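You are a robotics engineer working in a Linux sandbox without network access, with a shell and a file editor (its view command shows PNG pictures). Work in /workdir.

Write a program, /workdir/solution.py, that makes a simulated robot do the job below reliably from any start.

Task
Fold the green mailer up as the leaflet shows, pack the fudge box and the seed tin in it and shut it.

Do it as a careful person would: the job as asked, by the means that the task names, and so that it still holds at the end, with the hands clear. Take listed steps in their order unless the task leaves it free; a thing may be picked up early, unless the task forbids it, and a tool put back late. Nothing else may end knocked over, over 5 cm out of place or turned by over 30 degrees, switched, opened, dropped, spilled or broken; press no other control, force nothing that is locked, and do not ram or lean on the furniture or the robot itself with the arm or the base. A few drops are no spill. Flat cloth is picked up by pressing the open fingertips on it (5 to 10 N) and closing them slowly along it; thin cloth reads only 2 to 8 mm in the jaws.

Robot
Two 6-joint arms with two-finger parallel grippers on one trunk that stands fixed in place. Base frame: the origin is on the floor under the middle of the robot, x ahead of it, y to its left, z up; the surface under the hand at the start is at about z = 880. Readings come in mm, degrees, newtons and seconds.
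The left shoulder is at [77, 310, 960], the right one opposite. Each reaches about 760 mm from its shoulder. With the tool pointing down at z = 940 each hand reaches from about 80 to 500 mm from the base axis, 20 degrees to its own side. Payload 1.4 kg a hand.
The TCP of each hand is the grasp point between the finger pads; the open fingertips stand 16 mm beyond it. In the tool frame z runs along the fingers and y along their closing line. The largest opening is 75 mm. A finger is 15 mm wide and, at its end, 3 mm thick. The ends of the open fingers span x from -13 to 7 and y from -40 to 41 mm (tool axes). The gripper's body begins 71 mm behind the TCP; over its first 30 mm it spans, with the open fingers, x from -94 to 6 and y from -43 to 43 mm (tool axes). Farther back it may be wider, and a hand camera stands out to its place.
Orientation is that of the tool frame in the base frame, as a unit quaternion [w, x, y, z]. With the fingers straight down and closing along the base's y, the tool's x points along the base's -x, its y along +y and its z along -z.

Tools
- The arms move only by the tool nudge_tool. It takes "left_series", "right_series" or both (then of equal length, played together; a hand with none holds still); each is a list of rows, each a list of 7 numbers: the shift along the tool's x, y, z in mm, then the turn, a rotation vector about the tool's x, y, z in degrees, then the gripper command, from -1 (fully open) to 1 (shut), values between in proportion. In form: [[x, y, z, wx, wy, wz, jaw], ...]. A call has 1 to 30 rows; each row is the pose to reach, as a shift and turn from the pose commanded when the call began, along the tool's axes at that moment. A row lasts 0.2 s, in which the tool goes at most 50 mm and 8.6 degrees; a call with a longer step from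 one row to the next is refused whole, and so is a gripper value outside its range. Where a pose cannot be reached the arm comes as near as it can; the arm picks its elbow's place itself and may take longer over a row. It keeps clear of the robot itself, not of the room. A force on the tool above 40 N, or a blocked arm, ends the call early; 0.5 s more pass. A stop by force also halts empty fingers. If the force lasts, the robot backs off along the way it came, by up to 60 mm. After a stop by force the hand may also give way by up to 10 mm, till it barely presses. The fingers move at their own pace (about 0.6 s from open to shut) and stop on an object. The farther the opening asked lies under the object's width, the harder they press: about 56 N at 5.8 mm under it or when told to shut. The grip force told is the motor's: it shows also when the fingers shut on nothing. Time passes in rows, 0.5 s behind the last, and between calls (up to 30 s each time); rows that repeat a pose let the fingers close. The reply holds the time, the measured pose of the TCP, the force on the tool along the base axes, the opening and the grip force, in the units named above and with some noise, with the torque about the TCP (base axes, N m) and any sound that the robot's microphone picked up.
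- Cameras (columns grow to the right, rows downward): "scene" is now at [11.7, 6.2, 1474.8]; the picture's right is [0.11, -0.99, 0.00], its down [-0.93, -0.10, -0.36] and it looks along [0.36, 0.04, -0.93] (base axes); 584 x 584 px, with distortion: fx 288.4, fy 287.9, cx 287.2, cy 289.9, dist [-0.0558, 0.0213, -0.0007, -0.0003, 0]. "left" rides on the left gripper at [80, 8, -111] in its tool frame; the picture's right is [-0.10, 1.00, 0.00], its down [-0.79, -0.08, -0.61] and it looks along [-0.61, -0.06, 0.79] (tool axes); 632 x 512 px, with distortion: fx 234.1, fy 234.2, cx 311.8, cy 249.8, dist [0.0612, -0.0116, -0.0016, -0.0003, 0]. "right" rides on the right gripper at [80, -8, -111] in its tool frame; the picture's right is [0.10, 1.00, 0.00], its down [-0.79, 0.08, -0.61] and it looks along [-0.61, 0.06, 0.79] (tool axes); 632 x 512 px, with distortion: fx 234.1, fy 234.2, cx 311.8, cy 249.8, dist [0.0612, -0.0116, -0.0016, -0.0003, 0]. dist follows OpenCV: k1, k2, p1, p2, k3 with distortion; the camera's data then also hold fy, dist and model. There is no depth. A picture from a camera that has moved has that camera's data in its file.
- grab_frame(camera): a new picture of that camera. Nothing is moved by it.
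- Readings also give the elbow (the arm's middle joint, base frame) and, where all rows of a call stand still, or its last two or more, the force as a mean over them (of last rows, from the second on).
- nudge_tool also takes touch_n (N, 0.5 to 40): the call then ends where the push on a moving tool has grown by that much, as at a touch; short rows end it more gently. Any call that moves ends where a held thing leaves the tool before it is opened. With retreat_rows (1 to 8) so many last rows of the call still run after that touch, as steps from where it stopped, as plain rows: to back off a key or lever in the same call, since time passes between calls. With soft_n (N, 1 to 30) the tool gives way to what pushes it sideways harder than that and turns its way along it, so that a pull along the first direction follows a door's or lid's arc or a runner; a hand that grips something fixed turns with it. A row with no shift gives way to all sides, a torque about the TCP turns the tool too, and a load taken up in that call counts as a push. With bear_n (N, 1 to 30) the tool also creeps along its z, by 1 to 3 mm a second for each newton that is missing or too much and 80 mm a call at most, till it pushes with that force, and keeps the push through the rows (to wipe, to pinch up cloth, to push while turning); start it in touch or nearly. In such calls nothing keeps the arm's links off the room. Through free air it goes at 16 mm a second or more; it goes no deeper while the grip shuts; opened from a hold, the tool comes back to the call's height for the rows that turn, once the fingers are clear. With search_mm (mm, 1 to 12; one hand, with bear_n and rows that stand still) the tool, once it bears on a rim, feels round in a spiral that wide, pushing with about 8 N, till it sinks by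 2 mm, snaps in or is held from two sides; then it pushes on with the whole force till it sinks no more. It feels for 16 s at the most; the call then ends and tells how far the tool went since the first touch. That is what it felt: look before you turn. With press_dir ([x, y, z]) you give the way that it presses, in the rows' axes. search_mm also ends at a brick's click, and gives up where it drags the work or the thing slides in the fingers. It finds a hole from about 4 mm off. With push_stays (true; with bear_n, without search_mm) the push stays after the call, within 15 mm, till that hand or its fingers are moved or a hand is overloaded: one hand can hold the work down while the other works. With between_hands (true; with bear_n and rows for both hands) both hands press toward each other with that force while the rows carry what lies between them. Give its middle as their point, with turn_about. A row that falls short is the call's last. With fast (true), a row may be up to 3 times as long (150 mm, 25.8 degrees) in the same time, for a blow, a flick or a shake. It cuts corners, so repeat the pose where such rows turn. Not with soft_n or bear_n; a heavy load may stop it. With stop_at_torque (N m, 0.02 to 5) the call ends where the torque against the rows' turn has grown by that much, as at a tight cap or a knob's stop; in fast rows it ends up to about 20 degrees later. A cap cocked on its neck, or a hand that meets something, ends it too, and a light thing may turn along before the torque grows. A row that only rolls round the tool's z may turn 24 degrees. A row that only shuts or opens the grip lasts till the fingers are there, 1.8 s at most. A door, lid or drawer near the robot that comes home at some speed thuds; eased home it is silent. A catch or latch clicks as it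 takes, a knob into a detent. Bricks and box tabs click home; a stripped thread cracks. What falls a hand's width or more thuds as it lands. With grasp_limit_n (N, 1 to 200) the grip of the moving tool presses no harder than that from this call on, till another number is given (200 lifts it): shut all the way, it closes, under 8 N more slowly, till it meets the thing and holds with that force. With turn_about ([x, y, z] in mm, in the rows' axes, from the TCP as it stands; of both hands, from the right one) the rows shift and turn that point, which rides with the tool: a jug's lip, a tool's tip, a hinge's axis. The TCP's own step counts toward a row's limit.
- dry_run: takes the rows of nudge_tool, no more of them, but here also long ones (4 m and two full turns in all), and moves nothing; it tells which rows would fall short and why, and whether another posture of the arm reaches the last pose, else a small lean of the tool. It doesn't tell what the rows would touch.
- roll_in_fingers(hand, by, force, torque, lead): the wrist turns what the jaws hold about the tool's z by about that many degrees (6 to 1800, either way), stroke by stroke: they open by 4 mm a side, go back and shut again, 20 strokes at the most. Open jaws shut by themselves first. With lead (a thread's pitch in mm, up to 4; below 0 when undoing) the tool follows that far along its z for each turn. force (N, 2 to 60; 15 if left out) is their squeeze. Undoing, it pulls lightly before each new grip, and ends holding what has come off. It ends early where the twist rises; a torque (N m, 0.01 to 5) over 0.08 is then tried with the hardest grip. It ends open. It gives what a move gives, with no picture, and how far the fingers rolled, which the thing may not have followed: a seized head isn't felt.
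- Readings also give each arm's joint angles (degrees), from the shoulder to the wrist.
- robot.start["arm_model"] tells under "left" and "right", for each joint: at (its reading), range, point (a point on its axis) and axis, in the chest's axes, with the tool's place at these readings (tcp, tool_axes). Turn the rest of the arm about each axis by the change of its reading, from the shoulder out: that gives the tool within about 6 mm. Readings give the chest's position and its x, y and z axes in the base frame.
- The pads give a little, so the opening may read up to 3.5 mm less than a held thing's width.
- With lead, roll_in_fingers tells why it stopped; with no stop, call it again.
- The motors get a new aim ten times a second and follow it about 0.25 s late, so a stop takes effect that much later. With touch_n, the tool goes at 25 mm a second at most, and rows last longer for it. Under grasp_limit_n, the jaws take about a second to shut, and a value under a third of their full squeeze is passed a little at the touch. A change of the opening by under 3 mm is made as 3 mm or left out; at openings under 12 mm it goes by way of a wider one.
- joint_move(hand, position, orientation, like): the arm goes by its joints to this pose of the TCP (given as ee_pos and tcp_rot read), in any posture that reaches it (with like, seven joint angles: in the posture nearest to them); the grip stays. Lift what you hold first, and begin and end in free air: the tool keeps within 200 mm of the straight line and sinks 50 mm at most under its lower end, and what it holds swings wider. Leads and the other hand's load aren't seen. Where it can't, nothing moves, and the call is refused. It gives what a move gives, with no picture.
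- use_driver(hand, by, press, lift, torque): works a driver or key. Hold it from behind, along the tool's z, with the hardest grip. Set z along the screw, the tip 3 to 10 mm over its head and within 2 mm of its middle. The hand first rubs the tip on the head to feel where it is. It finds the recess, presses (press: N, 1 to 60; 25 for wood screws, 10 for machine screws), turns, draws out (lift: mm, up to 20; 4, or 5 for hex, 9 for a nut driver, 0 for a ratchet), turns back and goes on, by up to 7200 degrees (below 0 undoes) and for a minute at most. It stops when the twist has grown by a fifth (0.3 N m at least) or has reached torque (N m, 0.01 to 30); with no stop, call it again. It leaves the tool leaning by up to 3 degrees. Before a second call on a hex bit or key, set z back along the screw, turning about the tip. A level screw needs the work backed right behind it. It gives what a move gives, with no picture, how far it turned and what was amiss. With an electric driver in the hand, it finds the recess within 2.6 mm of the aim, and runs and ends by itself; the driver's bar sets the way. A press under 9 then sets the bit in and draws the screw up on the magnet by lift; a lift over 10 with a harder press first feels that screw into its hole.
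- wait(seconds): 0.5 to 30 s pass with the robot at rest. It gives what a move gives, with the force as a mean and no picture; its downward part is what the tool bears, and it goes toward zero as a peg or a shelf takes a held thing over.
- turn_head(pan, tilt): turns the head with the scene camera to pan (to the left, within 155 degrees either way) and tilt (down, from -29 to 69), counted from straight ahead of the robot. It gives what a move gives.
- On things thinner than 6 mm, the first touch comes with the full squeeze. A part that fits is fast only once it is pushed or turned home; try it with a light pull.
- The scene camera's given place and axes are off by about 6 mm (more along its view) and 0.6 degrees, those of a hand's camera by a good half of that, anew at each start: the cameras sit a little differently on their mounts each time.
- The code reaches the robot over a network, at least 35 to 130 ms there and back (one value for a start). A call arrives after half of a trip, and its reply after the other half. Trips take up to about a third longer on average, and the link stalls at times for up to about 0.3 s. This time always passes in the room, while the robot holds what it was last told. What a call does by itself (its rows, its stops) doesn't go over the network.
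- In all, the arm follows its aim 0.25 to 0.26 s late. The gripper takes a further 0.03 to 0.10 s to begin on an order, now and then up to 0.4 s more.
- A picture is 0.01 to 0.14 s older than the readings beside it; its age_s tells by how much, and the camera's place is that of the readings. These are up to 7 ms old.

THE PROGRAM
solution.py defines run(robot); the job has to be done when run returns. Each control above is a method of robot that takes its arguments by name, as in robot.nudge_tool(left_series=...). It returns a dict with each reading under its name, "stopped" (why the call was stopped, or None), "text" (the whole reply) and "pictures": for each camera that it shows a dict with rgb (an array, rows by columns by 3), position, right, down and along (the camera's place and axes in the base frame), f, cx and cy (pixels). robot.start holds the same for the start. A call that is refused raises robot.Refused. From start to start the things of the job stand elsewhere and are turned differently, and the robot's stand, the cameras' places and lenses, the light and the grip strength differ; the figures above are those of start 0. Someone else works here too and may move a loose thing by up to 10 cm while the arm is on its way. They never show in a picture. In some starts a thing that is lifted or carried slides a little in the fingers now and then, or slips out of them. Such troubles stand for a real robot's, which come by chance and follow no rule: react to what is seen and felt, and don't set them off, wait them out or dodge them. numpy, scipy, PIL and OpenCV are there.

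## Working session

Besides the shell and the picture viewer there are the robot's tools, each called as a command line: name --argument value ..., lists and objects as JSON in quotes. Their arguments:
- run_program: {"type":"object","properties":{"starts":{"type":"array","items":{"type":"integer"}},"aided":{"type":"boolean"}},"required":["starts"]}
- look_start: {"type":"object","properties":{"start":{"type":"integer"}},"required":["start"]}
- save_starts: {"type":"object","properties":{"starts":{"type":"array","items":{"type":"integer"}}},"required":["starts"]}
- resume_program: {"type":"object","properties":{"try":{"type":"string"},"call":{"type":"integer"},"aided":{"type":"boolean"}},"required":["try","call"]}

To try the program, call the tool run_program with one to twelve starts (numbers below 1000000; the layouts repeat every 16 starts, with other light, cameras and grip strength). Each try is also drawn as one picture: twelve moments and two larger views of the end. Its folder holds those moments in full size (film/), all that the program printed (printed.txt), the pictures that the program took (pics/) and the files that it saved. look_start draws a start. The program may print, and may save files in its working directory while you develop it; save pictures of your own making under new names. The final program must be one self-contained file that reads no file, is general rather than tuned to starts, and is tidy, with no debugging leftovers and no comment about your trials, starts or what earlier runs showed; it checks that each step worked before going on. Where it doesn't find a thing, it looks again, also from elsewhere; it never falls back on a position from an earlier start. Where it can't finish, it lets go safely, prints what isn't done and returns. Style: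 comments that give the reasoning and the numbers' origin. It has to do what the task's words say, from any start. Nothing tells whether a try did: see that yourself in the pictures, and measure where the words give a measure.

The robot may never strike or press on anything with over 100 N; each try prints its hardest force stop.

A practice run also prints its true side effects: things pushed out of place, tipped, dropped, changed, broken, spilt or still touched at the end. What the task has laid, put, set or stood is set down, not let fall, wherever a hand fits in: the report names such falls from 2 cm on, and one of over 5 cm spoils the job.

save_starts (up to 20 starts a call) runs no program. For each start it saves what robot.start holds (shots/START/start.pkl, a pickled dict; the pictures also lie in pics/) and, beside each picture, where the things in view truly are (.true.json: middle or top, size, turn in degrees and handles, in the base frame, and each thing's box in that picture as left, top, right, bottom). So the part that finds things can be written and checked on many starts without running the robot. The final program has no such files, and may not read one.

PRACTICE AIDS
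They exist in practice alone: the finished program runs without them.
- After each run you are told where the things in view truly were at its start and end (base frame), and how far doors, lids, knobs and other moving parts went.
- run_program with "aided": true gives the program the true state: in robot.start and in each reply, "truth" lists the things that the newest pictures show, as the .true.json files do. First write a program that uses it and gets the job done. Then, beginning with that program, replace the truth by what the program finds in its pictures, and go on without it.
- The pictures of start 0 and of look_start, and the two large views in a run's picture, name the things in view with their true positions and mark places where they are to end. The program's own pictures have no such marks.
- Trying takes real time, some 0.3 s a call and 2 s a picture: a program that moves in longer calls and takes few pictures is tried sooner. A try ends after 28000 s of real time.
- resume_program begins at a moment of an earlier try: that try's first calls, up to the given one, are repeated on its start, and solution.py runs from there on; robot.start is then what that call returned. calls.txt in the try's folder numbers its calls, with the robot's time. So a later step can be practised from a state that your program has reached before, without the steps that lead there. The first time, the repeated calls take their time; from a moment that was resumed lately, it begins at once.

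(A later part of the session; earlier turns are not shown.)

```bash
cd /workdir; wc -l src/*; cat src/f_job.py
```

```text
  112 src/a_geometry.py
  155 src/b_arm.py
  100 src/c_mailer.py
  284 src/d_vision.py
  181 src/e_motion.py
  623 src/f_job.py
 1455 total
# --------------------------------------------------------------------------------------- job

class Packer(Body):
    """The job. Every step begins and ends with both hands free."""

    def __init__(self, robot):
        super().__init__(robot)
        self.seen = {}  # the folds as last seen; self.box has them as they should be by now
        self.table = None

    # ----------------------------------------------------------------------- looking and checking

    def aim(self, *arguments, **options):
        return self.box.aim(*arguments, **options)

    def fold(self, name):
        return self.box.folds.get(name, 0)

    def expect(self, folds):
        self.box = self.box.bent(folds)

    def look(self):
        views = [self.view()] + [self.view(arm) for arm in self.arms]
        expected = {name: self.fold(name) for name in PANELS
                    if self.fold(name) != self.seen.get(name, 0)}
        self.box = track(views, Box(self.box.pose, self.seen), expected)
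        self.seen = self.box.folds

    def approach(self, arm, stand_off):
        """Travel to an aim near the mailer (given as a function, since the mailer may be moved
        meanwhile) and look, until the hand stands where it should."""
        for _ in range(3):
            aim = stand_off()
            self.travel(arm, aim)
            self.look()
            if apart(aim.pose, stand_off().pose)[0] < 15:
                return
        raise Trouble('the mailer does not lie still')

    def park(self, arm):
        """Out of the scene camera's way, beside the table's middle."""
        spot = [300, 480, 970] if arm is self.left else [270, -380, 980]
        self.travel(arm, Aim(pose(turn(V, 180), spot), OPEN))

    def watch(self, arm):
        """Point the hand at the mailer from its side, where the camera sees walls and lid edge-on.
        Of the postures that do so, the nearest one is best."""
        site = Box(level(*self.box.pose[:3, 3], -90), {})
        postures = [leaning(*lean, azimuth) for lean in ((58, 0), (58, 30), (45, 30))
                    for azimuth in (0, -40, 190)]
        aims = [site.aim(arm, (0, 30, 50) - 235 * axes[:, 2], axes, OPEN) for axes in postures]
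        aims.sort(key=lambda aim: abs(arm.solve(aim.pose)[0][5] - arm.solve(arm.aim.pose)[0][5]) // 60)
        self.travel(arm, self.choose(aims, lambda aim: [{arm: aim}]))

    def step(self, what, action, done):
        """Do an action, stand back and look, and repeat it if it has not worked."""
        for _ in range(3):
            if done():
                return
            try:
                action()
            except (Trouble, self.robot.Refused) as trouble:
                print(f'{what}: {trouble}')
                for arm in self.arms:
                    self.release(arm)
            for arm in self.arms:
                self.watch(arm)
            self.look()
        if not done():
            raise Trouble('it did not work in three goes')

    # ------------------------------------------------------------------------------- getting ready

    def find_blank(self):
        """The flat blank by the scene camera as it is read, turning the head if need be."""
        for pan in (None, 10, 50, -30):
            if pan is not None:
                self.robot.turn_head(pan=pan, tilt=65)
            view = self.picture('scene')
            rough = search_box(view, self.box, 400, np.arange(-180, 180, 5), cell=8)[1]
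            score, blank = search_box(view, rough, 20, np.arange(-4, 5), cell=3)
            if score > 0.6:
                return view, blank
        raise Trouble('the mailer is not to be seen')

    def viewpoints(self, arm):
        """Five postures like those of the work, as unlike each other as can be, from which the
        hand's camera sees a good part of the blank past the fingers."""
        rng = np.random.default_rng(0)
        site, cloud = Box(level(*self.box.pose[:3, 3], -90), {}), self.box.cloud()
        aims = []
        for _ in range(400):
            aim = site.aim(arm, rng.uniform([-40, -90, 75], [200, 90, 150]),
                           leaning(*rng.uniform([0, -15, -200], [60, 40, 20])), OPEN)
            x, y, z = apply(inv(aim.pose @ arm.mount), cloud).T
            visible = (np.abs(x) < 1.25 * z) & (y > -z) & (y < 0.4 * np.abs(x) - 0.1 * z)
            if visible.mean() > 0.45 and self.ease({arm: aim}) > 20:
                aims.append(aim)
        if len(aims) < 5:
            raise Trouble(f'the mailer lies out of reach of the {arm.name} hand')
        angles = np.array([arm.solve(aim.pose)[0] for aim in aims])
        angles /= angles.std(0)
        chosen = [np.linalg.norm(angles - angles.mean(0), axis=1).argmin()]
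        while len(chosen) < 5:
            chosen.append(np.linalg.norm(angles[:, None] - angles[chosen], axis=2).min(1).argmax())
        return [aims[k] for k in sorted(chosen, key=lambda k: angles[k, 5])]

    def get_ready(self):
        """Calibrate arms and cameras on the flat blank, which must lie still meanwhile."""
        for arm in self.arms:
            self.park(arm)
        _, blank = self.find_blank()
        for _ in range(3):
            self.box, shots = blank, {arm: [] for arm in self.arms}
            for arm in self.arms:
                for aim in self.viewpoints(arm):
                    self.travel(arm, aim)
                    shots[arm].append(self.picture(arm.name))
                self.park(arm)
            scene, blank = self.find_blank()
            if (apart(blank.pose, self.box.pose) < [6, 2.5]).all():
                break
        else:
            raise Trouble('the mailer does not lie still')
        self.box = calibrate(shots, blank)
        for arm in self.arms:
            arm.aim = Aim(arm.true_pose(arm.command), OPEN)
        read = scene.pose
        fit_box([scene], self.box, (0, 0, 0), {}, (6, 0.6), (14, 10, 6, 4, 3, 3))
        self.scene_error = inv(read) @ scene.pose
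        self.table = Table(scene, self.box)

    # ---------------------------------------------------------------------------- moving the mailer

    def pinch(self, arm, grip):
        """Close the open jaws on card; empty they would read 0, on one layer they read 2."""
        self.move({arm: [grip.opened(arm.aim.gap), grip.opened(0)]}, step=25, hold=2)
        if self.width(arm) < 0.8:
            raise Trouble(f'the {arm.name} hand has missed the card')

    def free_site(self, x, y):
        """The place nearest to x, y, with the lid pointing away from the robot, to which the
        mailer can be slid without meeting anything or leaving the table."""
        cloud = Box(np.eye(4), self.box.folds).cloud()
        cloud = cloud[cloud[:, 2] < 50]  # the rest passes over the goods
        handle = shift([75, -68, 0])  # where it is held

        def room(site, share):
            at = between(self.box.pose @ handle, site @ handle, share) @ inv(handle)
            return self.table.room(apply(at, cloud))

        now = min(room(self.box.pose, 0) - 2, 4)
        changes = product(range(-50, 51, 10), range(-40, 141, 10), range(-20, 21, 5))
        for dx, dy, angle in sorted(changes, key=lambda d: np.linalg.norm(np.multiply(d, (2.5, 1, 12)))):
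            site = level(x + dx, y + dy, self.box.pose[2, 3], angle - 90)
            if room(site, 1) > 9 and min(room(site, s) for s in np.arange(0.1, 1, 0.1)) >= now:
                return site
        raise Trouble('there is no room on the table')

    def hold_front(self, arm, site=None, reach=75):
        """Pinch the front wall reach mm from its middle, slide the mailer to the site if one is
        given, and hold it down. Returns the aim of that grip."""
        def grip(box, option):
            return box.aim(arm, (option[0], -68, 30), leaning(option[1], 3, option[2]))

        boxes = [self.box] if site is None else [self.box, Box(site, {})]
        option = self.choose(product((reach, 35), (28, 40, 15), (180, 0)),
                             lambda option: [{arm: grip(box, option)} for box in boxes])
        self.approach(arm, lambda: grip(self.box, option).withdrawn(66).opened(40))
        self.pinch(arm, grip(self.box, option))
        if site is not None:
            self.box = Box(site, self.box.folds)
            self.move({arm: [grip(self.box, option).moved(shift(2 * Z))]}, step=16, swing=5)
        self.move({arm: [grip(self.box, option).pressing(-6 * Z)]})
        return grip(self.box, option)

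    def tilted(self, arm, grip, roll, pitch):
        """A grip turned so that it rolls the mailer over the base's edge on this hand's side.
        The weight hangs behind a grip on the front wall; pitch bends that wall to bear it."""
        motion = about([-108 * arm.side, 0, 0], V, -roll * arm.side) @ about([0, -66.5, 1.5], U, pitch)
        return grip.moved(shift(Z) @ self.box.pose @ motion @ inv(self.box.pose))

    def push(self, arm, name, folds, point, axes, force=0):
        """The aim of shut fingers behind a point of a panel, with the creases at these angles."""
        frame = folded(name, {**self.box.folds, **folds})
        return self.aim(arm, apply(frame, (*point, CARD / 2 - 7)), axes, 0, force * frame[:3, 2])

    def press_base(self, arm, u, v, axes, force=24):
        """Shut fingers on the base, which then holds some 10 N sideways by friction."""
        return self.aim(arm, (u, v, CARD + 2), axes, 0, -force * Z)

    # ---------------------------------------------------------------------------- front and back

    def raise_front(self):
        """No finger gets under flat card. So one pad is pressed against the wall's cut edge, which
        it lifts by friction; from 50 degrees on the edge slides up the pad and the tip is behind it."""
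        def on_arc(arm, u, lean, azimuth, yaw, angle, force=7.5, off=0, drop=0):
            radius = np.interp(angle, [40, 80], [64.5, 53])
            gap = np.interp(angle, [70, 110], [OPEN, 22])
            pad = apply(folded('front', {'front': angle}), (u, -66.5 - radius, 0))
            # The finger's corner is lower than its middle; 6 degrees of pitch lift the other one.
            jaws = turn(Z, yaw) @ turn(U, 6)
            tip = pad + gap / 2 * jaws[:, 1] + [0, -off, 6 * sind(lean) - drop]
            toward = [0, sind(max(angle, 90)), cosd(max(angle, 90))]
            return self.aim(arm, tip, jaws @ leaning(lean, 0, azimuth), gap, force * np.array(toward))

        def hold(how, axes):
            # Nearly in line with the push, or that would spin the blank round the holding finger.
            return self.press_base(self.other(how[0]), 40 - how[1], 45, leaning(*axes))

        def stances(option):
            how = option[0]
            return [{how[0]: on_arc(*how, *at), self.other(how[0]): hold(*option)}
                    for at in ((155,), (0, 0, 6, 5), (60,), (100,), (130,))]

        folders = [(arm, u, lean, azimuth, yaw) for yaw, lean, u, azimuth, arm
                   in product((0, 25, -25), (28, 40), (40, 80), (180, 0), self.arms[::-1])]
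        how, axes = self.choose(product(folders, [(30, 5, -90), (30, -30, -135)]), stances)
        arm, holder = how[0], self.other(how[0])
        self.approach(holder, lambda: hold(how, axes).withdrawn(0, 45))
        press = hold(how, axes)
        self.move({holder: [press.withdrawn(0, 3), press]})
        start = self.fold('front')
        self.approach(arm, lambda: on_arc(*how, start, 0, off=9, drop=-45))
        self.expect({'front': 85})
        self.move({arm: [on_arc(*how, start, 0, off=8, drop=-8), on_arc(*how, start, 0, off=6, drop=5)]},
                  step=15)
        self.move({arm: [on_arc(*how, start, force, drop=3) for force in (2, 7.5)]}, step=7, hold=1)
        self.move({arm: [on_arc(*how, angle, drop=1) for angle in np.arange(start + 3, 62, 5)]}, step=8)
        self.move({arm: [on_arc(*how, angle) for angle in np.linspace(max(start, 60), 155, 12)[1:]]},
                  step=14, hold=20)
        self.move({arm: [on_arc(*how, angle, 0) for angle in (140, 120, 100, 85, 70)]
                   + [on_arc(*how, 70, 0, drop=-40)], holder: [press]}, step=25)
        self.move({holder: [press.withdrawn(0, 50)]})

    def raise_back(self):
        """The right hand tips the mailer so that a left finger gets under the lid's wing. That
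        finger swings lid and back wall over, while the right hand holds the base down."""
        left, right = self.left, self.right
        under, behind = leaning(45, 45, -60), leaning(52, 30, -30)

        def on_arc(angle, force=1.5, lid=None):
            # The lid's own crease gives by about a tenth of the wall's angle.
            share = min(angle / 40, 1)
            axes = between(pose(under, Z), pose(behind, Z), share)[:3, :3]
            return self.push(left, 'lid', {'back': angle, 'lid': angle / 10 if lid is None else lid},
                             (128 - 28 * share, 210), axes, force)

        start = self.fold('back')
        if start < 20:
            grip = self.hold_front(right, self.free_site(355, 130))
            self.approach(left, lambda: self.aim(left, (185, 213, 45), under))
            self.move({left: [self.aim(left, (178, 213, 6), under)],
                       right: [self.tilted(right, grip, 9, 10)]}, step=30, hold=1)
            self.move({left: [self.aim(left, (128, 213, 6), under)]})
            self.move({left: [on_arc(10, 0)], right: [grip]}, hold=1)
            self.release(right)
            start = 10
        else:
            self.approach(left, lambda: on_arc(self.fold('back') - 15, 0, 0).withdrawn(80))
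            self.move({left: [on_arc(start - 15, 0, 0)]})
        self.expect({'back': 68, 'lid': 3, 'left wing': 20})
        # At first the finger would lift the base, so that is held. Later the lid sweeps over the
        # base, and holding the side panel next to it is enough.
        for u, top, rest, hold in ((45, 72, 30, 0), (178, 130, 52, 20))[int(start > 25):]:
            press = self.press_base(right, u, -32, leaning(30, 0, -110))
            self.travel(right, press.withdrawn(0, 75))
            self.move({right: [press.withdrawn(0, 4), press]}, step=25)
            self.move({left: [on_arc(angle) for angle in np.linspace(start, top, 9)[1:]]},
                      step=30, hold=hold)
            self.move({left: [on_arc(angle, 0, 3) for angle in np.linspace(top, rest, 5)[1:]]},
                      step=30)
            self.move({right: [press.withdrawn(0, 75)]}, step=30)
            start = rest
        self.move({left: [left.aim.withdrawn(90)]}, step=30)

    # ------------------------------------------------------------------------------ ears and sides

    def ears_in(self, arm):
        return min(self.fold(f'{arm.name} {wall} ear') for wall in ('back', 'front')) > 62

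    def fold_ears(self, arm):
        """Sweep the two ears on this hand's side in to 165 degrees, which leaves about 85."""
< truncated lines 292-341 >
...orce=(-sind(angle), cosd(angle)))
               for angle in (12 + height / 3, 28, 42, 56, 70, 85, 98)]
        self.expect({f'{arm.name} outer wall': 90, f'{arm.name} wall top': 28,
                     f'{arm.name} inner wall': 15})
        self.move({arm: arc, holder: [self.tilted(holder, grip, 0, pitch).pressing(-8 * Z)]}, step=30)
        self.move({arm: [self.astride_side(arm, (73, 100), (118, 56), (-1.5, -1))],
                   holder: [self.tilted(holder, grip, 0, -0.4 * pitch).pressing(-5 * Z)]}, step=12)

    def roll_over(self, arm):
        """The outer finger backs the wall, the inner one rolls its top over the ears. Squeezed at
        its foot, the inner wall's tabs click into the slots of the base."""
        self.expect({f'{arm.name} {name}': angle for name, angle in (
            ('front ear', 90), ('back ear', 90), ('wall top', 81), ('inner wall', 99))})
        self.expect({'front': 89.5, 'back': 89.5})
        self.move({arm: [self.astride_side(arm, (58, 76), (111, 43), (0, -2)),
                         self.astride_side(arm, (55, 58), (111, 33), (0, -2))]}, step=16)
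        self.move({arm: [self.astride_side(arm, (57, 38), (111, 22), (0, -1)),
                         self.astride_side(arm, (72, 17), (111, 13), (0, 0))]}, step=16)
        for u in (102, 103, 104):
            self.move({arm: [self.at_side(arm, u - 3, 10, -2, 30)]}, step=16, hold=1)
            self.move({arm: [self.at_side(arm, u, 10, 0)]}, hold=3)
            # Outer wall, ear and inner wall lie within 9.5 mm once the tabs are over their slots.
            if self.width(arm) < 12:
                break
        self.move({arm: [self.at_side(arm, 105, 11, 0)] * 2
                   + [self.at_side(arm, 105, 9, 0, force=(0, -11))]}, step=6, hold=1, grasp_limit_n=7)
        self.move({arm: [self.at_side(arm, 105, 8, 0, 30), self.at_side(arm, 105, 25, 0, 30)]},
                  step=10, hold=1, grasp_limit_n=200)

    def side_locked(self, arm):
        angles = [self.fold(f'{arm.name} {name}') for name in ('outer wall', 'wall top', 'inner wall')]
        return angles[0] > 82 and sum(angles) > 255

    def lock_right_side(self):
        """The back wall still leans out and holds its ear too high for the side to roll over it.
        So the left hand pulls it upright by the other ear."""
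        left, right = self.left, self.right

        def on_ear(wall):
            frame = folded('right back ear', {'back': wall, 'right back ear': self.fold('left back ear')})
            return self.aim(left, apply(frame, (149, 110.5, CARD / 2)),
                            frame[:3, :3] @ turn(Z, -38) @ turn(U, 90))

        self.raise_side(right, self.hold_front(left), 11.5, 10, 30)
        self.release(left)
        self.approach(left, lambda: on_ear(self.fold('back')).withdrawn(55).opened(35))
        self.pinch(left, on_ear(self.fold('back')))
        self.move({left: [on_ear(90), on_ear(91).pressing(-6 * Z)]}, step=8, swing=5, hold=1)
        self.expect({'back': 90})
        self.look()
        self.roll_over(right)
        self.release(right)
        self.release(left, 35)

    def hold_right_side(self):
        right = self.right
        self.approach(right, lambda: self.at_side(right, 105, 25, 0, 40).withdrawn(65))
        grip = self.at_side(right, 105, 25, 0)
        self.pinch(right, grip)
        self.move({right: [grip.pressing(-6 * Z)]})
        return grip

    def lock_left_side(self):
        grip = self.hold_right_side()
        if not self.ears_in(self.left):
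            self.fold_ears(self.left)
        self.raise_side(self.left, grip, 8, 0, 6)
        self.look()
        self.roll_over(self.left)
        self.release(self.left)
        # Packing and shutting need the mailer midway between the arms.
        self.watch(self.left)
        site = self.free_site(385, 55)
        grip = grip.moved(site @ inv(self.box.pose))
        self.box = Box(site, self.box.folds)
        self.move({self.right: [grip.moved(shift(3 * Z)), grip]}, step=15, swing=5, hold=1)
        self.release(self.right)

    # -------------------------------------------------------------------------------------- goods

    def find(self, name):
        """Look for a good with the scene camera: with the arms aside, and with the head turned."""
        near = level(430, -50, self.box.pose[2, 3] + BOARD + GOODS[name][2] / 2, 0)
        for pan in (None, None, -30, 10):
            good = find_good(self.view(), name, near, 380)
            if good is not None:
                return good
            for arm in self.arms:
                self.park(arm)
            if pan is not None:
                self.robot.turn_head(pan=pan, tilt=65)
        raise Trouble(f'the {name} is not to be seen')

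    def pack(self, name, u):
        """Take a good by its long sides and set it down u mm to the right of the base's middle.
        There the hand must lean 28 degrees away from the open lid. If it cannot take the good at
        that slant, the good touches down with one end and swivels level in the light grip."""
        def grip(arm, slant, angle):
            foot = good @ level(0, 0, -GOODS[name][2] / 2, angle)
            return Box(foot, {}).aim(arm, (0, 0, 5), leaning(0, slant, -90), OPEN)

        def stances(how):
            return [{how[0]: aim} for aim in (grip(*how), grip(*how).withdrawn(55, 30))]

        def place():
            return self.aim(arm, (-arm.side * u, 2, CARD + 5), leaning(0, max(how[1], 28), -90))

        def check_grip():
            if self.width(arm) < GOODS[name][1] - 7:
                raise Trouble(f'the {name} is not in the hand')

        self.park(self.right)
        good = self.find(name)
        for _ in range(4):
            how = self.choose(product(self.arms[::-1], (28, 40, 14, 0), (90, -90)), stances)
            arm = how[0]
            if arm is self.left:
                self.park(self.right)
            self.travel(arm, grip(*how).withdrawn(55, 30))
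            before, good = good, find_good(self.view(arm), name, good, 120)
            if good is None:
                self.park(arm)
                good = self.find(name)
            elif (apart(before, good) < [15, 20]).all():
                break
        else:
            raise Trouble(f'the {name} does not lie still')
        self.move({arm: [grip(*how).withdrawn(0, 30), grip(*how)]}, step=25, hold=1)
        # 9 N carry it safely and leave the light carton whole.
        self.move({arm: [arm.aim.opened(0)]}, grasp_limit_n=9)
        check_grip()
        self.move({arm: [arm.aim.withdrawn(0, 65)]}, step=25)
        load = [(x, 0, 12 - x * sind(how[1]), 32) for x in (-30, 0, 30)]
        self.travel(arm, place().withdrawn(0, 100), load)
        check_grip()
        self.look()
        self.move({arm: [place().withdrawn(0, 90), place().withdrawn(0, 15), place()]}, hold=1)
        self.move({arm: [place().opened(63)] * 2}, grasp_limit_n=200)
        self.move({arm: [place().opened(63).withdrawn(20, 55)]}, step=30)

    def is_packed(self, name):
        """Whether the scene camera shows the good on the base, clear of walls and wings."""
        near = self.box.pose @ shift((CARD + GOODS[name][2] / 2) * Z)
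        good = find_good(self.view(), name, near, 60)
        if good is None:
            return False
        corners = GOODS[name] * [(.5, .5, 0), (-.5, .5, 0), (-.5, -.5, 0), (.5, -.5, 0)]
        return bool((np.abs(apply(inv(near) @ good, corners)[:, :2]) < [88, 72]).all())

    # ---------------------------------------------------------------------------------------- lid

    def on_panel(self, name, folds, u, v, inside=0):
        """A point of the blank, inside mm off the middle of the card, with these folds changed."""
        return apply(folded(name, {**self.box.folds, **folds}), (u, v, CARD / 2 + inside))

    def take_flap(self):
        """The left hand holds the lid by the tuck flap."""
        def grip():
            tilt = self.fold('back') + self.fold('lid') + self.fold('flap') - 90
            return self.aim(self.left, self.on_panel('flap', {}, 60, 286.5),
                            turn(U, tilt) @ leaning(50, 0, 0))

        self.approach(self.left, lambda: grip().withdrawn(60).opened(50))
        self.pinch(self.left, grip())

    def fold_flap(self):
        """One left finger pushes the flap over, till the other comes down behind the lid and the
        jaws can squeeze the two together. The right hand, which holds the lid, bears the push."""
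        left, right, held = self.left, self.right, self.right.aim

        def jaws(angle, gap, force=0, radius=45):
            tilt = turn(U, self.fold('back') + self.fold('lid') - 90)
            finger = self.on_panel('flap', {'flap': angle}, 45, 261.5 + radius, -3)
            return self.aim(left, finger + gap / 2 * tilt[:, 1], tilt @ leaning(45, 0, 0), gap,
                            -force * (turn(U, angle) @ tilt)[:, 1])

        self.approach(left, lambda: jaws(-20, 55, radius=100))
        self.expect({'flap': 65})
        self.move({left: [jaws(-20, 55)]})
        for angle, gap in ((10, 55), (50, 55), (90, 55), (108, 50), (122, 40)):
            push = jaws(angle, gap, 5)
            self.move({left: [push], right: [held.pressing(-push.force * [1, 1, 0] * (angle < 90))]})
        self.move({left: [left.aim]}, hold=5)
        self.move({left: [jaws(105, 58), jaws(80, 58), jaws(55, 58), jaws(40, 58, radius=85)]})

    def fold_wing(self, arm):
        """The open jaws come from behind the wing and slide over the lid's edge, which wedges the
        wing in; shut, they press it flat against the lid. It springs back to about 100 degrees."""
        def fork(u, inside, gap=62):
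            axes = turn(U, self.fold('back') + self.fold('lid') - 90) @ leaning(*posture)
            return self.aim(arm, self.on_panel('lid', {}, u, 193.5, inside), axes, gap)

        posture = (75, 0, 180) if arm is self.right else (55, 0, 0)
        self.approach(arm, lambda: fork(180, -48))
        self.expect({arm.name + ' wing': 170})
        self.move({arm: [fork(140, -48), fork(130, -10), fork(100, 8)]}, step=18)
        self.move({arm: [fork(68, 8)]}, step=12)
        self.move({arm: [fork(68, 2, 0)]}, hold=3)
        return [fork(68, 2)] * 3 + [fork(110, 8), fork(160, 0)]

    def fold_lid_edges(self):
        left, right = self.left, self.right
        self.take_flap()
        right_off = self.fold_wing(right)
        self.release(left)
        left_off = self.fold_wing(left)
        self.move({left: [left.aim]}, hold=15)
        self.expect({'left wing': 100})
        self.move({left: left_off}, step=16)
        self.fold_flap()
        self.expect({'right wing': 100})
        self.move({right: right_off}, step=16)

    def lid_edges_in(self):
        return min(self.fold('left wing'), self.fold('right wing')) > 86 and self.fold('flap') > 48

    def shut(self):
        """The flap has to be bent past square to get in behind the front wall. So the left hand
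        presses the lid half down, takes the corner of lid and flap between its jaws and squeezes
        it while it guides the flap in; a right finger keeps the mailer from sliding away."""
        left, right = self.left, self.right
        flap = self.fold('flap')

        def jaws(pitch):
            return turn(U, pitch) @ leaning(27, 0, 180)

        def one_finger(point, side, pitch, gap, force):
            tip = point + side * gap / 2 * np.array([0, cosd(pitch), sind(pitch)])
            return self.aim(left, tip, jaws(pitch), gap, force)

        def on_corner(lid, off, force=(0, 0, 0)):
            point = self.on_panel('flap', {'lid': lid, 'flap': flap}, 0, 275.5, -1.5) + off * Z
            return one_finger(point, 1, 15 - lid / 4, 68, force)

        def astride(lid, flap, force=0):
            back = self.on_panel('lid', {'lid': lid}, 0, 221.5, -1.5)
            front = self.on_panel('flap', {'lid': lid, 'flap': flap}, 0, 301.5, -1.5)
            return self.aim(left, (back + front) / 2, jaws(lid + flap / 2 - 90),
                            np.linalg.norm(back - front), force * V)

        def on_lid(lid, pitch, force=0, off=0):
            point = self.on_panel('lid', {'lid': lid}, 0, 221.5, -1.5 - off)
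            return one_finger(point, -1, pitch, 50, -force * Z)

        def backstop(force=0, off=0):
            return self.aim(right, (25, 71 + off, 42), leaning(50, -15, -80), 0, -force * V)

        self.approach(left, lambda: on_corner(self.fold('lid'), 25))
        start = self.fold('lid')
        self.move({left: [on_corner(start, 2, (0, -1, -5))]
                   + [on_corner(lid, 0, (0, -1.5, lid / 10 - 8)) for lid in (8, 16, 25, 37, 50)
                      if lid > start] + [astride(56, flap)]}, step=12)
        self.expect({'lid': 52, 'flap': 72})
        self.approach(right, lambda: backstop(off=24).withdrawn(45))
        self.move({right: [backstop(off=13), backstop()]})
        for way, force in ([(52, 85)], 2), ([(55, 97), (57, 109)], 4), ([(66, 109)], 4), ([(73, 108)], 3):
            self.move({left: [astride(*angles, force) for angles in way], right: [backstop(force)]},
                      step=12, hold=1)
        self.expect({'lid': 90, 'flap': 90})
        self.move({left: [on_lid(74, 25), on_lid(77, 10), on_lid(84, 0), on_lid(90, -8, 3),
                          on_lid(91, -8, 10)]}, step=8, hold=6)
        self.move({left: [on_lid(90, -8, off=off) for off in (0, 8, 25, 60)],
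                   right: [backstop(off=20), backstop(off=24).withdrawn(45)]}, step=12)

    def steps(self):
        """What is to be done, how, and what shows that it is done."""
        return [
            ('raise the front wall', self.raise_front, lambda: self.fold('front') > 80),
            ('raise the back wall', self.raise_back, lambda: self.fold('back') > 57),
            ('fold the left ears in', self.fold_left_ears, lambda: self.ears_in(self.left)),
            ('fold the right ears in', self.fold_right_ears, lambda: self.ears_in(self.right)),
            ('lock the right side', self.lock_right_side, lambda: self.side_locked(self.right)),
            ('lock the left side', self.lock_left_side, lambda: self.side_locked(self.left)),
            ('pack the fudge box', lambda: self.pack('fudge box', -34),
             lambda: self.is_packed('fudge box')),
            ('pack the seed tin', lambda: self.pack('seed tin', 38),
             lambda: self.is_packed('seed tin')),
            ('fold wings and flap in', self.fold_lid_edges, self.lid_edges_in),
            ('shut the lid', self.shut, lambda: self.fold('lid') > 86 and self.fold('flap') > 80)]


def run(robot):
    packer = Packer(robot)
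    steps = packer.steps()
    try:
        packer.get_ready()
        while steps:
            packer.step(*steps[0])
            steps.pop(0)
    except (Trouble, robot.Refused) as trouble:
        print(f'Stopped: {trouble}. Not done: {"; ".join(step[0] for step in steps)}.')
```

```bash
cd /workdir; cat src/a_geometry.py src/b_arm.py src/c_mailer.py
```

```text
"""Fold the green roll-end mailer, pack the fudge box and the seed tin in it, and shut it.

The order is the leaflet's: front and back wall up, the four ears in, each side rolled over its
ears until the tabs click, the goods in, wings and tuck flap in, lid down.

The flat blank, whose shape is known, first serves to calibrate the arms and cameras. From then
on its outline is fitted in the pictures before every step (where does it lie?) and after it (did
the fold take?). Creases keep only about 55 % of a bend, so most are folded well past their goal.

Units are mm, degrees and N. A pose is a 4 x 4 matrix. The box frame has its origin on the table
under the middle of the base, u to the right, v toward the lid and z up.
"""
import re
from itertools import product
from typing import NamedTuple

import cv2
import numpy as np
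from scipy.ndimage import gaussian_filter, map_coordinates
from scipy.optimize import least_squares
from scipy.spatial import cKDTree
from scipy.spatial.transform import Rotation


class Trouble(Exception):
    """A step cannot be done, or did not work although it was repeated."""


# ---------------------------------------------------------------------------------- geometry

U, V, Z = np.eye(3)


def sind(angle):
    return np.sin(np.radians(angle))


def cosd(angle):
    return np.cos(np.radians(angle))


def pose(rotation, position):
    T = np.eye(4)
    T[:3, :3], T[:3, 3] = rotation, position
    return T


def shift(vector):
    return pose(np.eye(3), vector)


def turn(axis, angle):
    """Rotation matrix about a unit axis."""
    x, y, z = axis
    K = np.array([[0, -z, y], [z, 0, -x], [-y, x, 0]])
    return np.eye(3) + sind(angle) * K + (1 - cosd(angle)) * K @ K


def about(point, axis, angle):
    """The motion that turns about the line through a point."""
    R = turn(axis, angle)
    return pose(R, point - R @ point)


def inv(T):
    return pose(T[:3, :3].T, -T[:3, :3].T @ T[:3, 3])


def apply(T, points):
    return np.asarray(points, float) @ T[:3, :3].T + T[:3, 3]


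def to_six(T):
    """A pose as shift and rotation vector, the form of a row of nudge_tool."""
    return np.concatenate([T[:3, 3], Rotation.from_matrix(T[:3, :3]).as_rotvec(degrees=True)])


def from_six(six):
    return pose(Rotation.from_rotvec(six[3:], degrees=True).as_matrix(), six[:3])


def apart(A, B):
    """Distance and angle between two poses."""
    return np.linalg.norm(to_six(inv(A) @ B).reshape(2, 3), axis=1)


def between(A, B, share):
    return A @ from_six(share * to_six(inv(A) @ B))


def level(x, y, z, yaw):
    return pose(turn(Z, yaw), [x, y, z])


def yaw_of(T):
    return np.degrees(np.arctan2(T[1, 0], T[0, 0]))


def leaning(inward, backward, azimuth):
    """Axes of the right tool in the box frame. The fingers point down, tilted toward the box's
    middle and toward the lid. The camera rides inward (azimuth 0), in front (-90) or outward."""
    across = np.cross(-Z, [-sind(inward) / cosd(inward), sind(backward) / cosd(backward), -1])
    slope = np.linalg.norm(across)
    tilt = turn(across / (slope + 1e-12), np.degrees(np.arctan(slope)))
    return tilt @ turn(Z, -azimuth) @ turn(V, 180)


def to_block(points, low, high):
    """Distance of points from a block that is square to the axes."""
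    return np.linalg.norm(np.maximum(np.maximum(low - points, points - high), 0), axis=-1)


# -------------------------------------------------------------------------------------- arms

TIP = 16  # the fingertips stand this far beyond the TCP
OPEN = 75


class Aim(NamedTuple):
    """Where a hand is truly to be, its opening and the force that it is to exert."""
    pose: np.ndarray
    gap: float
    force: np.ndarray = np.zeros(3)

    def moved(self, motion):
        return self._replace(pose=motion @ self.pose)

    def withdrawn(self, back, up=0):
        """Drawn back along the fingers and lifted, pressing on nothing."""
        return Aim(shift(up * Z) @ self.pose @ shift(-back * Z), self.gap)

    def opened(self, gap):
        return self._replace(gap=gap)

    def pressing(self, force):
        return self._replace(force=np.asarray(force, float))


class Arm:
    """Kinematics of one arm, and the difference between where it is read and where it is."""

    # Joints of the left arm at the angles HOME, and their ranges, from the robot's arm model.
    HOME = np.array([0, 0, 90, 0, 90, 0])
    POINTS = np.array([[60, 300, 919.1], [80, 300, 960], [80, 300, 1224],
                       [325, 300, 1284], [399, 300, 1284], [434.3, 300, 1284]])
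    AXES = np.array([[0, 0, -1], [0, 1, 0], [0, 1, 0], [0, 1, 0], [0, 0, 1], [-1, 0, 0]])
    LOW = np.array([-148, -88, 2, -88, 2, -118])
    HIGH = np.array([173, 118, 175, 88, 178, 118])
    # N m per radian, from how far the hand stays behind its command under a known push.
    STIFFNESS = np.array([330, 330, 190, 20, 13, 10])
    # Sag that the motors do not see, in degrees per metre of the hand's lever. This and the tilt
    # of the mount in placed() belong to the arm's build and were measured with its camera.
    SAG = np.array([0, 1.14, 0.65, 4.5, 6.46, 0])
    # Usual size of what calibrate() finds: offsets of the six joints, a shift of the whole arm,
    # and the shift and turn of the camera on its mount.
    SPREAD = np.array([.6, .4, .5, 2.5, 1.3, 1.9, 2.5, 1.5, 1, 2, 2, 3.2, .25, .25, .2])

    def __init__(self, name, start):
        self.name = name
        self.side = 1 if name == 'left' else -1
        self.errors = np.zeros(15)
        self.command = self.read(start)
        self.mount = inv(self.command) @ camera_pose(start['pictures'][name])
        self.aim = Aim(self.true_pose(self.command), OPEN)
        self.adrift = True  # command is a reading, which is some mm off what the robot holds

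    def read(self, reply):
        w, x, y, z = reply[self.name + '_tcp_rot']
        return pose(Rotation.from_quat([x, y, z, w]).as_matrix(), reply[self.name + '_ee_pos'])

    def chain(self, angles):
        """Tool poses, joint points and joint axes for rows of joint angles."""
        angles = np.atleast_2d(angles) - self.HOME
        T = np.tile(np.eye(4), (len(angles), 1, 1))
        points, axes = [], []
        for point, axis, q in zip(self.POINTS * [1, self.side, 1],
                                  self.AXES * [self.side, 1, self.side], angles.T):
            points.append(T[:, :3, :3] @ point + T[:, :3, 3])
            axes.append(T[:, :3, :3] @ axis)
            joint = np.tile(np.eye(4), (len(angles), 1, 1))
            joint[:, :3, :3] = Rotation.from_rotvec(np.outer(q, axis), degrees=True).as_matrix()
            joint[:, :3, 3] = point - joint[:, :3, :3] @ point
            T = T @ joint
        tool = pose(turn(V, 90), [565.3, 300 * self.side, 1240])
        return T @ tool, np.stack(points, 1), np.stack(axes, 1)

    def solve(self, T):
        """Joint angles for a tool pose, and the degrees left to the nearest limit (< 0: none)."""
        x, z = T[:3, 0], T[:3, 2]
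        wrist = T[:3, 3] - 44 * x - 166.3 * z - [60, 300 * self.side, 960]
        heading = np.arctan2(wrist[1], wrist[0])
        ahead = np.array([np.cos(heading), np.sin(heading), 0])
        across = np.array([-ahead[1], ahead[0], 0])
        # Joints 2 to 4 are parallel: a two-link arm in the upright plane through the wrist.
        pitch = np.arctan2(-z[2], z @ ahead)
        out = np.hypot(wrist[0], wrist[1]) - 20 - 74 * np.cos(pitch)
        up = wrist[2] + 74 * np.sin(pitch)
        upper, fore, reach = 264, np.hypot(245, 60), np.hypot(out, up)
        bend = np.arccos(np.clip((reach**2 - upper**2 - fore**2) / (2 * upper * fore), -1, 1))
        q2 = np.arctan2(out, up) - np.arctan2(fore * np.sin(bend), upper + fore * np.cos(bend))
        q3 = bend + np.arctan2(60, 245)
        q4 = (pitch - q2 - q3 + 1.5 * np.pi) % (2 * np.pi) - np.pi
        q5 = np.pi / 2 + self.side * np.arcsin(np.clip(z @ across, -1, 1))
        x0 = -ahead * np.sin(pitch) - Z * np.cos(pitch)
        roll = np.arctan2(-T[:3, 1] @ x0, x @ x0)
        q = np.degrees([-self.side * heading, q2, q3, q4, q5, -self.side * roll])
        return q, min((q - self.LOW).min(), (self.HIGH - q).min(), (upper + fore - reach) / 1.5)

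    def torques(self, q, point, force):
        """Joint torques (N m) of a force at a point that is given in the tool frame."""
        (T,), (points,), (axes,) = self.chain(q)
        return np.cross(axes, apply(T, point) - points) @ force / 1000

    def offsets(self, q):
        return self.errors[:6] + self.SAG * self.torques(q, [-44, 0, -110], -Z)

    def placed(self):
        """Where the arm as a whole truly stands. The joint offsets are made up for at one
        posture, hand down in front of the shoulder, so the tool is read rightly there."""
        posture = np.array([0, 20, 80, 80, 90, 0])
        read, true = self.chain([posture, posture + self.errors[:6]])[0][:, :3, 3]
        return shift(self.errors[6:9] + [-0.5, 0, 2.8] + read - true) @ about(read, V, -1.13)

    def true_pose(self, read):
        q = self.solve(read)[0]
        return self.placed() @ self.chain(q + self.offsets(q))[0][0]

    def true_camera(self, read_camera):
        return self.true_pose(read_camera @ inv(self.mount)) @ self.mount @ from_six(self.errors[9:])

    def angles_for(self, aim):
        """The joint angles to command, and the degrees left to a limit. The joints are soft, so
        a force is had by aiming past the spot."""
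        q, margin = self.solve(inv(self.placed()) @ aim.pose)
        q += np.degrees(self.torques(q, TIP * Z, aim.force) / self.STIFFNESS) - self.offsets(q)
        return q, min(margin, (q - self.LOW).min(), (self.HIGH - q).min())

    def command_for(self, aim):
        q, margin = self.angles_for(aim)
        if margin < -1:
            raise Trouble(f'the {self.name} hand cannot reach')
        return self.chain(q)[0][0]

    def balls(self, angles, gap, load=()):
        """Centres (for each row of angles) and radii of balls that cover hand and forearm."""
        fingers = [(x, side * (gap / 2 + half), z, half + 5) for side in (-1, 1)
                   for x, z, half in ((-1, 10, 2), (-4, -6, 4), (-9, -24, 8), (-16, -46, 12))]
        rack = [(x, y, -84, 19) for x in (-79, -56, -32, -9) for y in (-29, 0, 29)]
        rest = [(-44, 0, -115, 33), (-44, 0, -145, 33), (10, 0, -135, 12), (45, 0, -135, 14),
                (87, 8 * self.side, -121, 24)]
        hand = np.array(fingers + rack + rest + list(load), float)
        T, joints, _ = self.chain(angles)
        on_hand = hand[:, :3] @ T[:, :3, :3].transpose(0, 2, 1) + T[:, None, :3, 3]
        on_arm = [joints[:, 4]] + [joints[:, 3] + t * (joints[:, 2] - joints[:, 3])
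                                   for t in (0, .2, .4, .6, .8)]
        return (np.concatenate([on_hand, np.stack(on_arm, 1)], 1),
                np.concatenate([hand[:, 3], [40, 45, 38, 38, 38, 38]]))


def self_clearance(centres, radii, other):
    """Room of each ball beyond the 38 mm that the robot keeps from its own shoulder plate and
    from the balls of its other arm."""
    to_plate = to_block(centres, np.array([-81, -420, 873]), np.array([145, 420, 893]))
    to_other = np.linalg.norm(centres[..., None, :] - other[0], axis=-1) - other[1]
    return np.minimum(to_plate, to_other.min(-1)) - radii - 38


# ------------------------------------------------------------------------------------ mailer

CARD = 2.9  # thickness


class Panel:
    """One stiff piece of the blank: the crease that joins it to its parent, and its outline."""

    def __init__(self, parent, hinge, axis, outline):
        self.parent, self.hinge, self.axis = parent, np.array([*hinge, CARD / 2]), axis
        corners = np.array(outline, np.float32)
        if cv2.contourArea(corners, oriented=True) < 0:
            corners = corners[::-1].copy()
        rim, along = [], []
        for a, b in zip(corners, np.roll(corners, -1, axis=0)):
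            length = np.linalg.norm(b - a)
            count = int(length / 6) + 1
            rim += [a + (b - a) * (k + 0.5) / count for k in range(count)]
            along += [(b - a) / length] * count
        (u0, v0), (u1, v1) = corners.min(0), corners.max(0)
        grid = [p for p in product(np.arange(u0 + 4, u1, 9), np.arange(v0 + 4, v1, 9))
                if cv2.pointPolygonTest(corners, (float(p[0]), float(p[1])), False) > 0]
        self.corners, self.rim, self.cloud = (
            np.insert(np.array(p, float), 2, CARD / 2, axis=1) for p in (corners, rim, rim + grid))
        self.along = np.insert(np.array(along, float), 2, 0, axis=1)


def die_cut():
    """The panels as they lie flat, measured in hand-camera pictures. Parents come first."""
    def whole(half):
        return half + [(-u, v) for u, v in half[::-1]]

    notch = [(4, -120.8), (9, -124.8), (11, -131)]
    panels = {
        'base': Panel(None, (0, 0), U, whole([(108.4, -66.5), (108.4, 66.5)])),
        'front': Panel('base', (0, -66.5), -U, whole(notch + [(105, -131), (105, -66.5)])),
        'back': Panel('base', (0, 66.5), U, whole([(105, 66.5), (105, 131.5)])),
        'lid': Panel('back', (0, 131.5), U, whole([(97.3, 131.5), (97.3, 261.5)])),
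        'flap': Panel('lid', (0, 261.5), U,
                      whole([(91.7, 261.5), (91.7, 301), (86, 315), (71, 322)]))}
    for side, sign in (('left', -1), ('right', 1)):
        for name, parent, outline in (
                ('front ear', 'front',
                 [(105, -129.3), (143, -126.3), (167, -112.7), (167, -69.7), (105, -69.7)]),
                ('back ear', 'back',
                 [(105, 69.7), (167, 69.7), (167, 113), (143, 126.7), (105, 129.6)]),
                ('outer wall', 'base',
                 [(108.4, -67.6), (173.4, -67.6), (173.4, 67.6), (108.4, 67.6)]),
                ('wall top', side + ' outer wall',
                 [(173.4, -63.3), (180, -63.3), (180, 63.3), (173.4, 63.3)]),
                ('inner wall', side + ' wall top',
                 [(180, -63), (243.2, -60.4), (243.2, 60.4), (180, 63)]),
                ('wing', 'lid', [(97.3, 135.3), (112, 139.7), (125.2, 149.7), (136, 162.5),
                                 (152.5, 189.5), (152.5, 236.7), (97.3, 255.6)])):
            panels[f'{side} {name}'] = Panel(parent, (sign * outline[0][0], 0), -sign * V,
                                             [(sign * u, v) for u, v in outline])
    return panels


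PANELS = die_cut()


def folded(name, folds):
    """The motion that takes a panel from the flat blank to where these fold angles put it."""
    panel = PANELS[name]
    if panel.parent is None:
        return np.eye(4)
    return folded(panel.parent, folds) @ about(panel.hinge, panel.axis, folds.get(name, 0))


class Box(NamedTuple):
    """The mailer's pose on the table and the angle of each crease (0: flat)."""
    pose: np.ndarray
    folds: dict

    def frames(self):
        frames = {None: self.pose}
        for name, panel in PANELS.items():
            frames[name] = frames[panel.parent] @ about(panel.hinge, panel.axis,
                                                        self.folds.get(name, 0))
        return [frames[name] for name in PANELS]

    def cloud(self):
        return np.vstack([apply(F, p.cloud) for F, p in zip(self.frames(), PANELS.values())])

    def bent(self, folds):
        return Box(self.pose, {**self.folds, **folds})

    def slid(self, du, dv, angle):
        return Box(self.pose @ level(du, dv, 0, angle), self.folds)

    def aim(self, arm, tip, axes, gap=0, force=(0, 0, 0)):
        """An aim from the point between the fingertips, the tool's axes and a force in the box
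        frame. They are written for the right hand and mirrored for the left one."""
        mirror = np.array([-arm.side, 1, 1])
        axes = mirror[:, None] * axes * [1, -arm.side, 1]
        return Aim(self.pose @ pose(axes, mirror * tip - TIP * axes[:, 2]), gap,
                   self.pose[:3, :3] @ (mirror * force))
```

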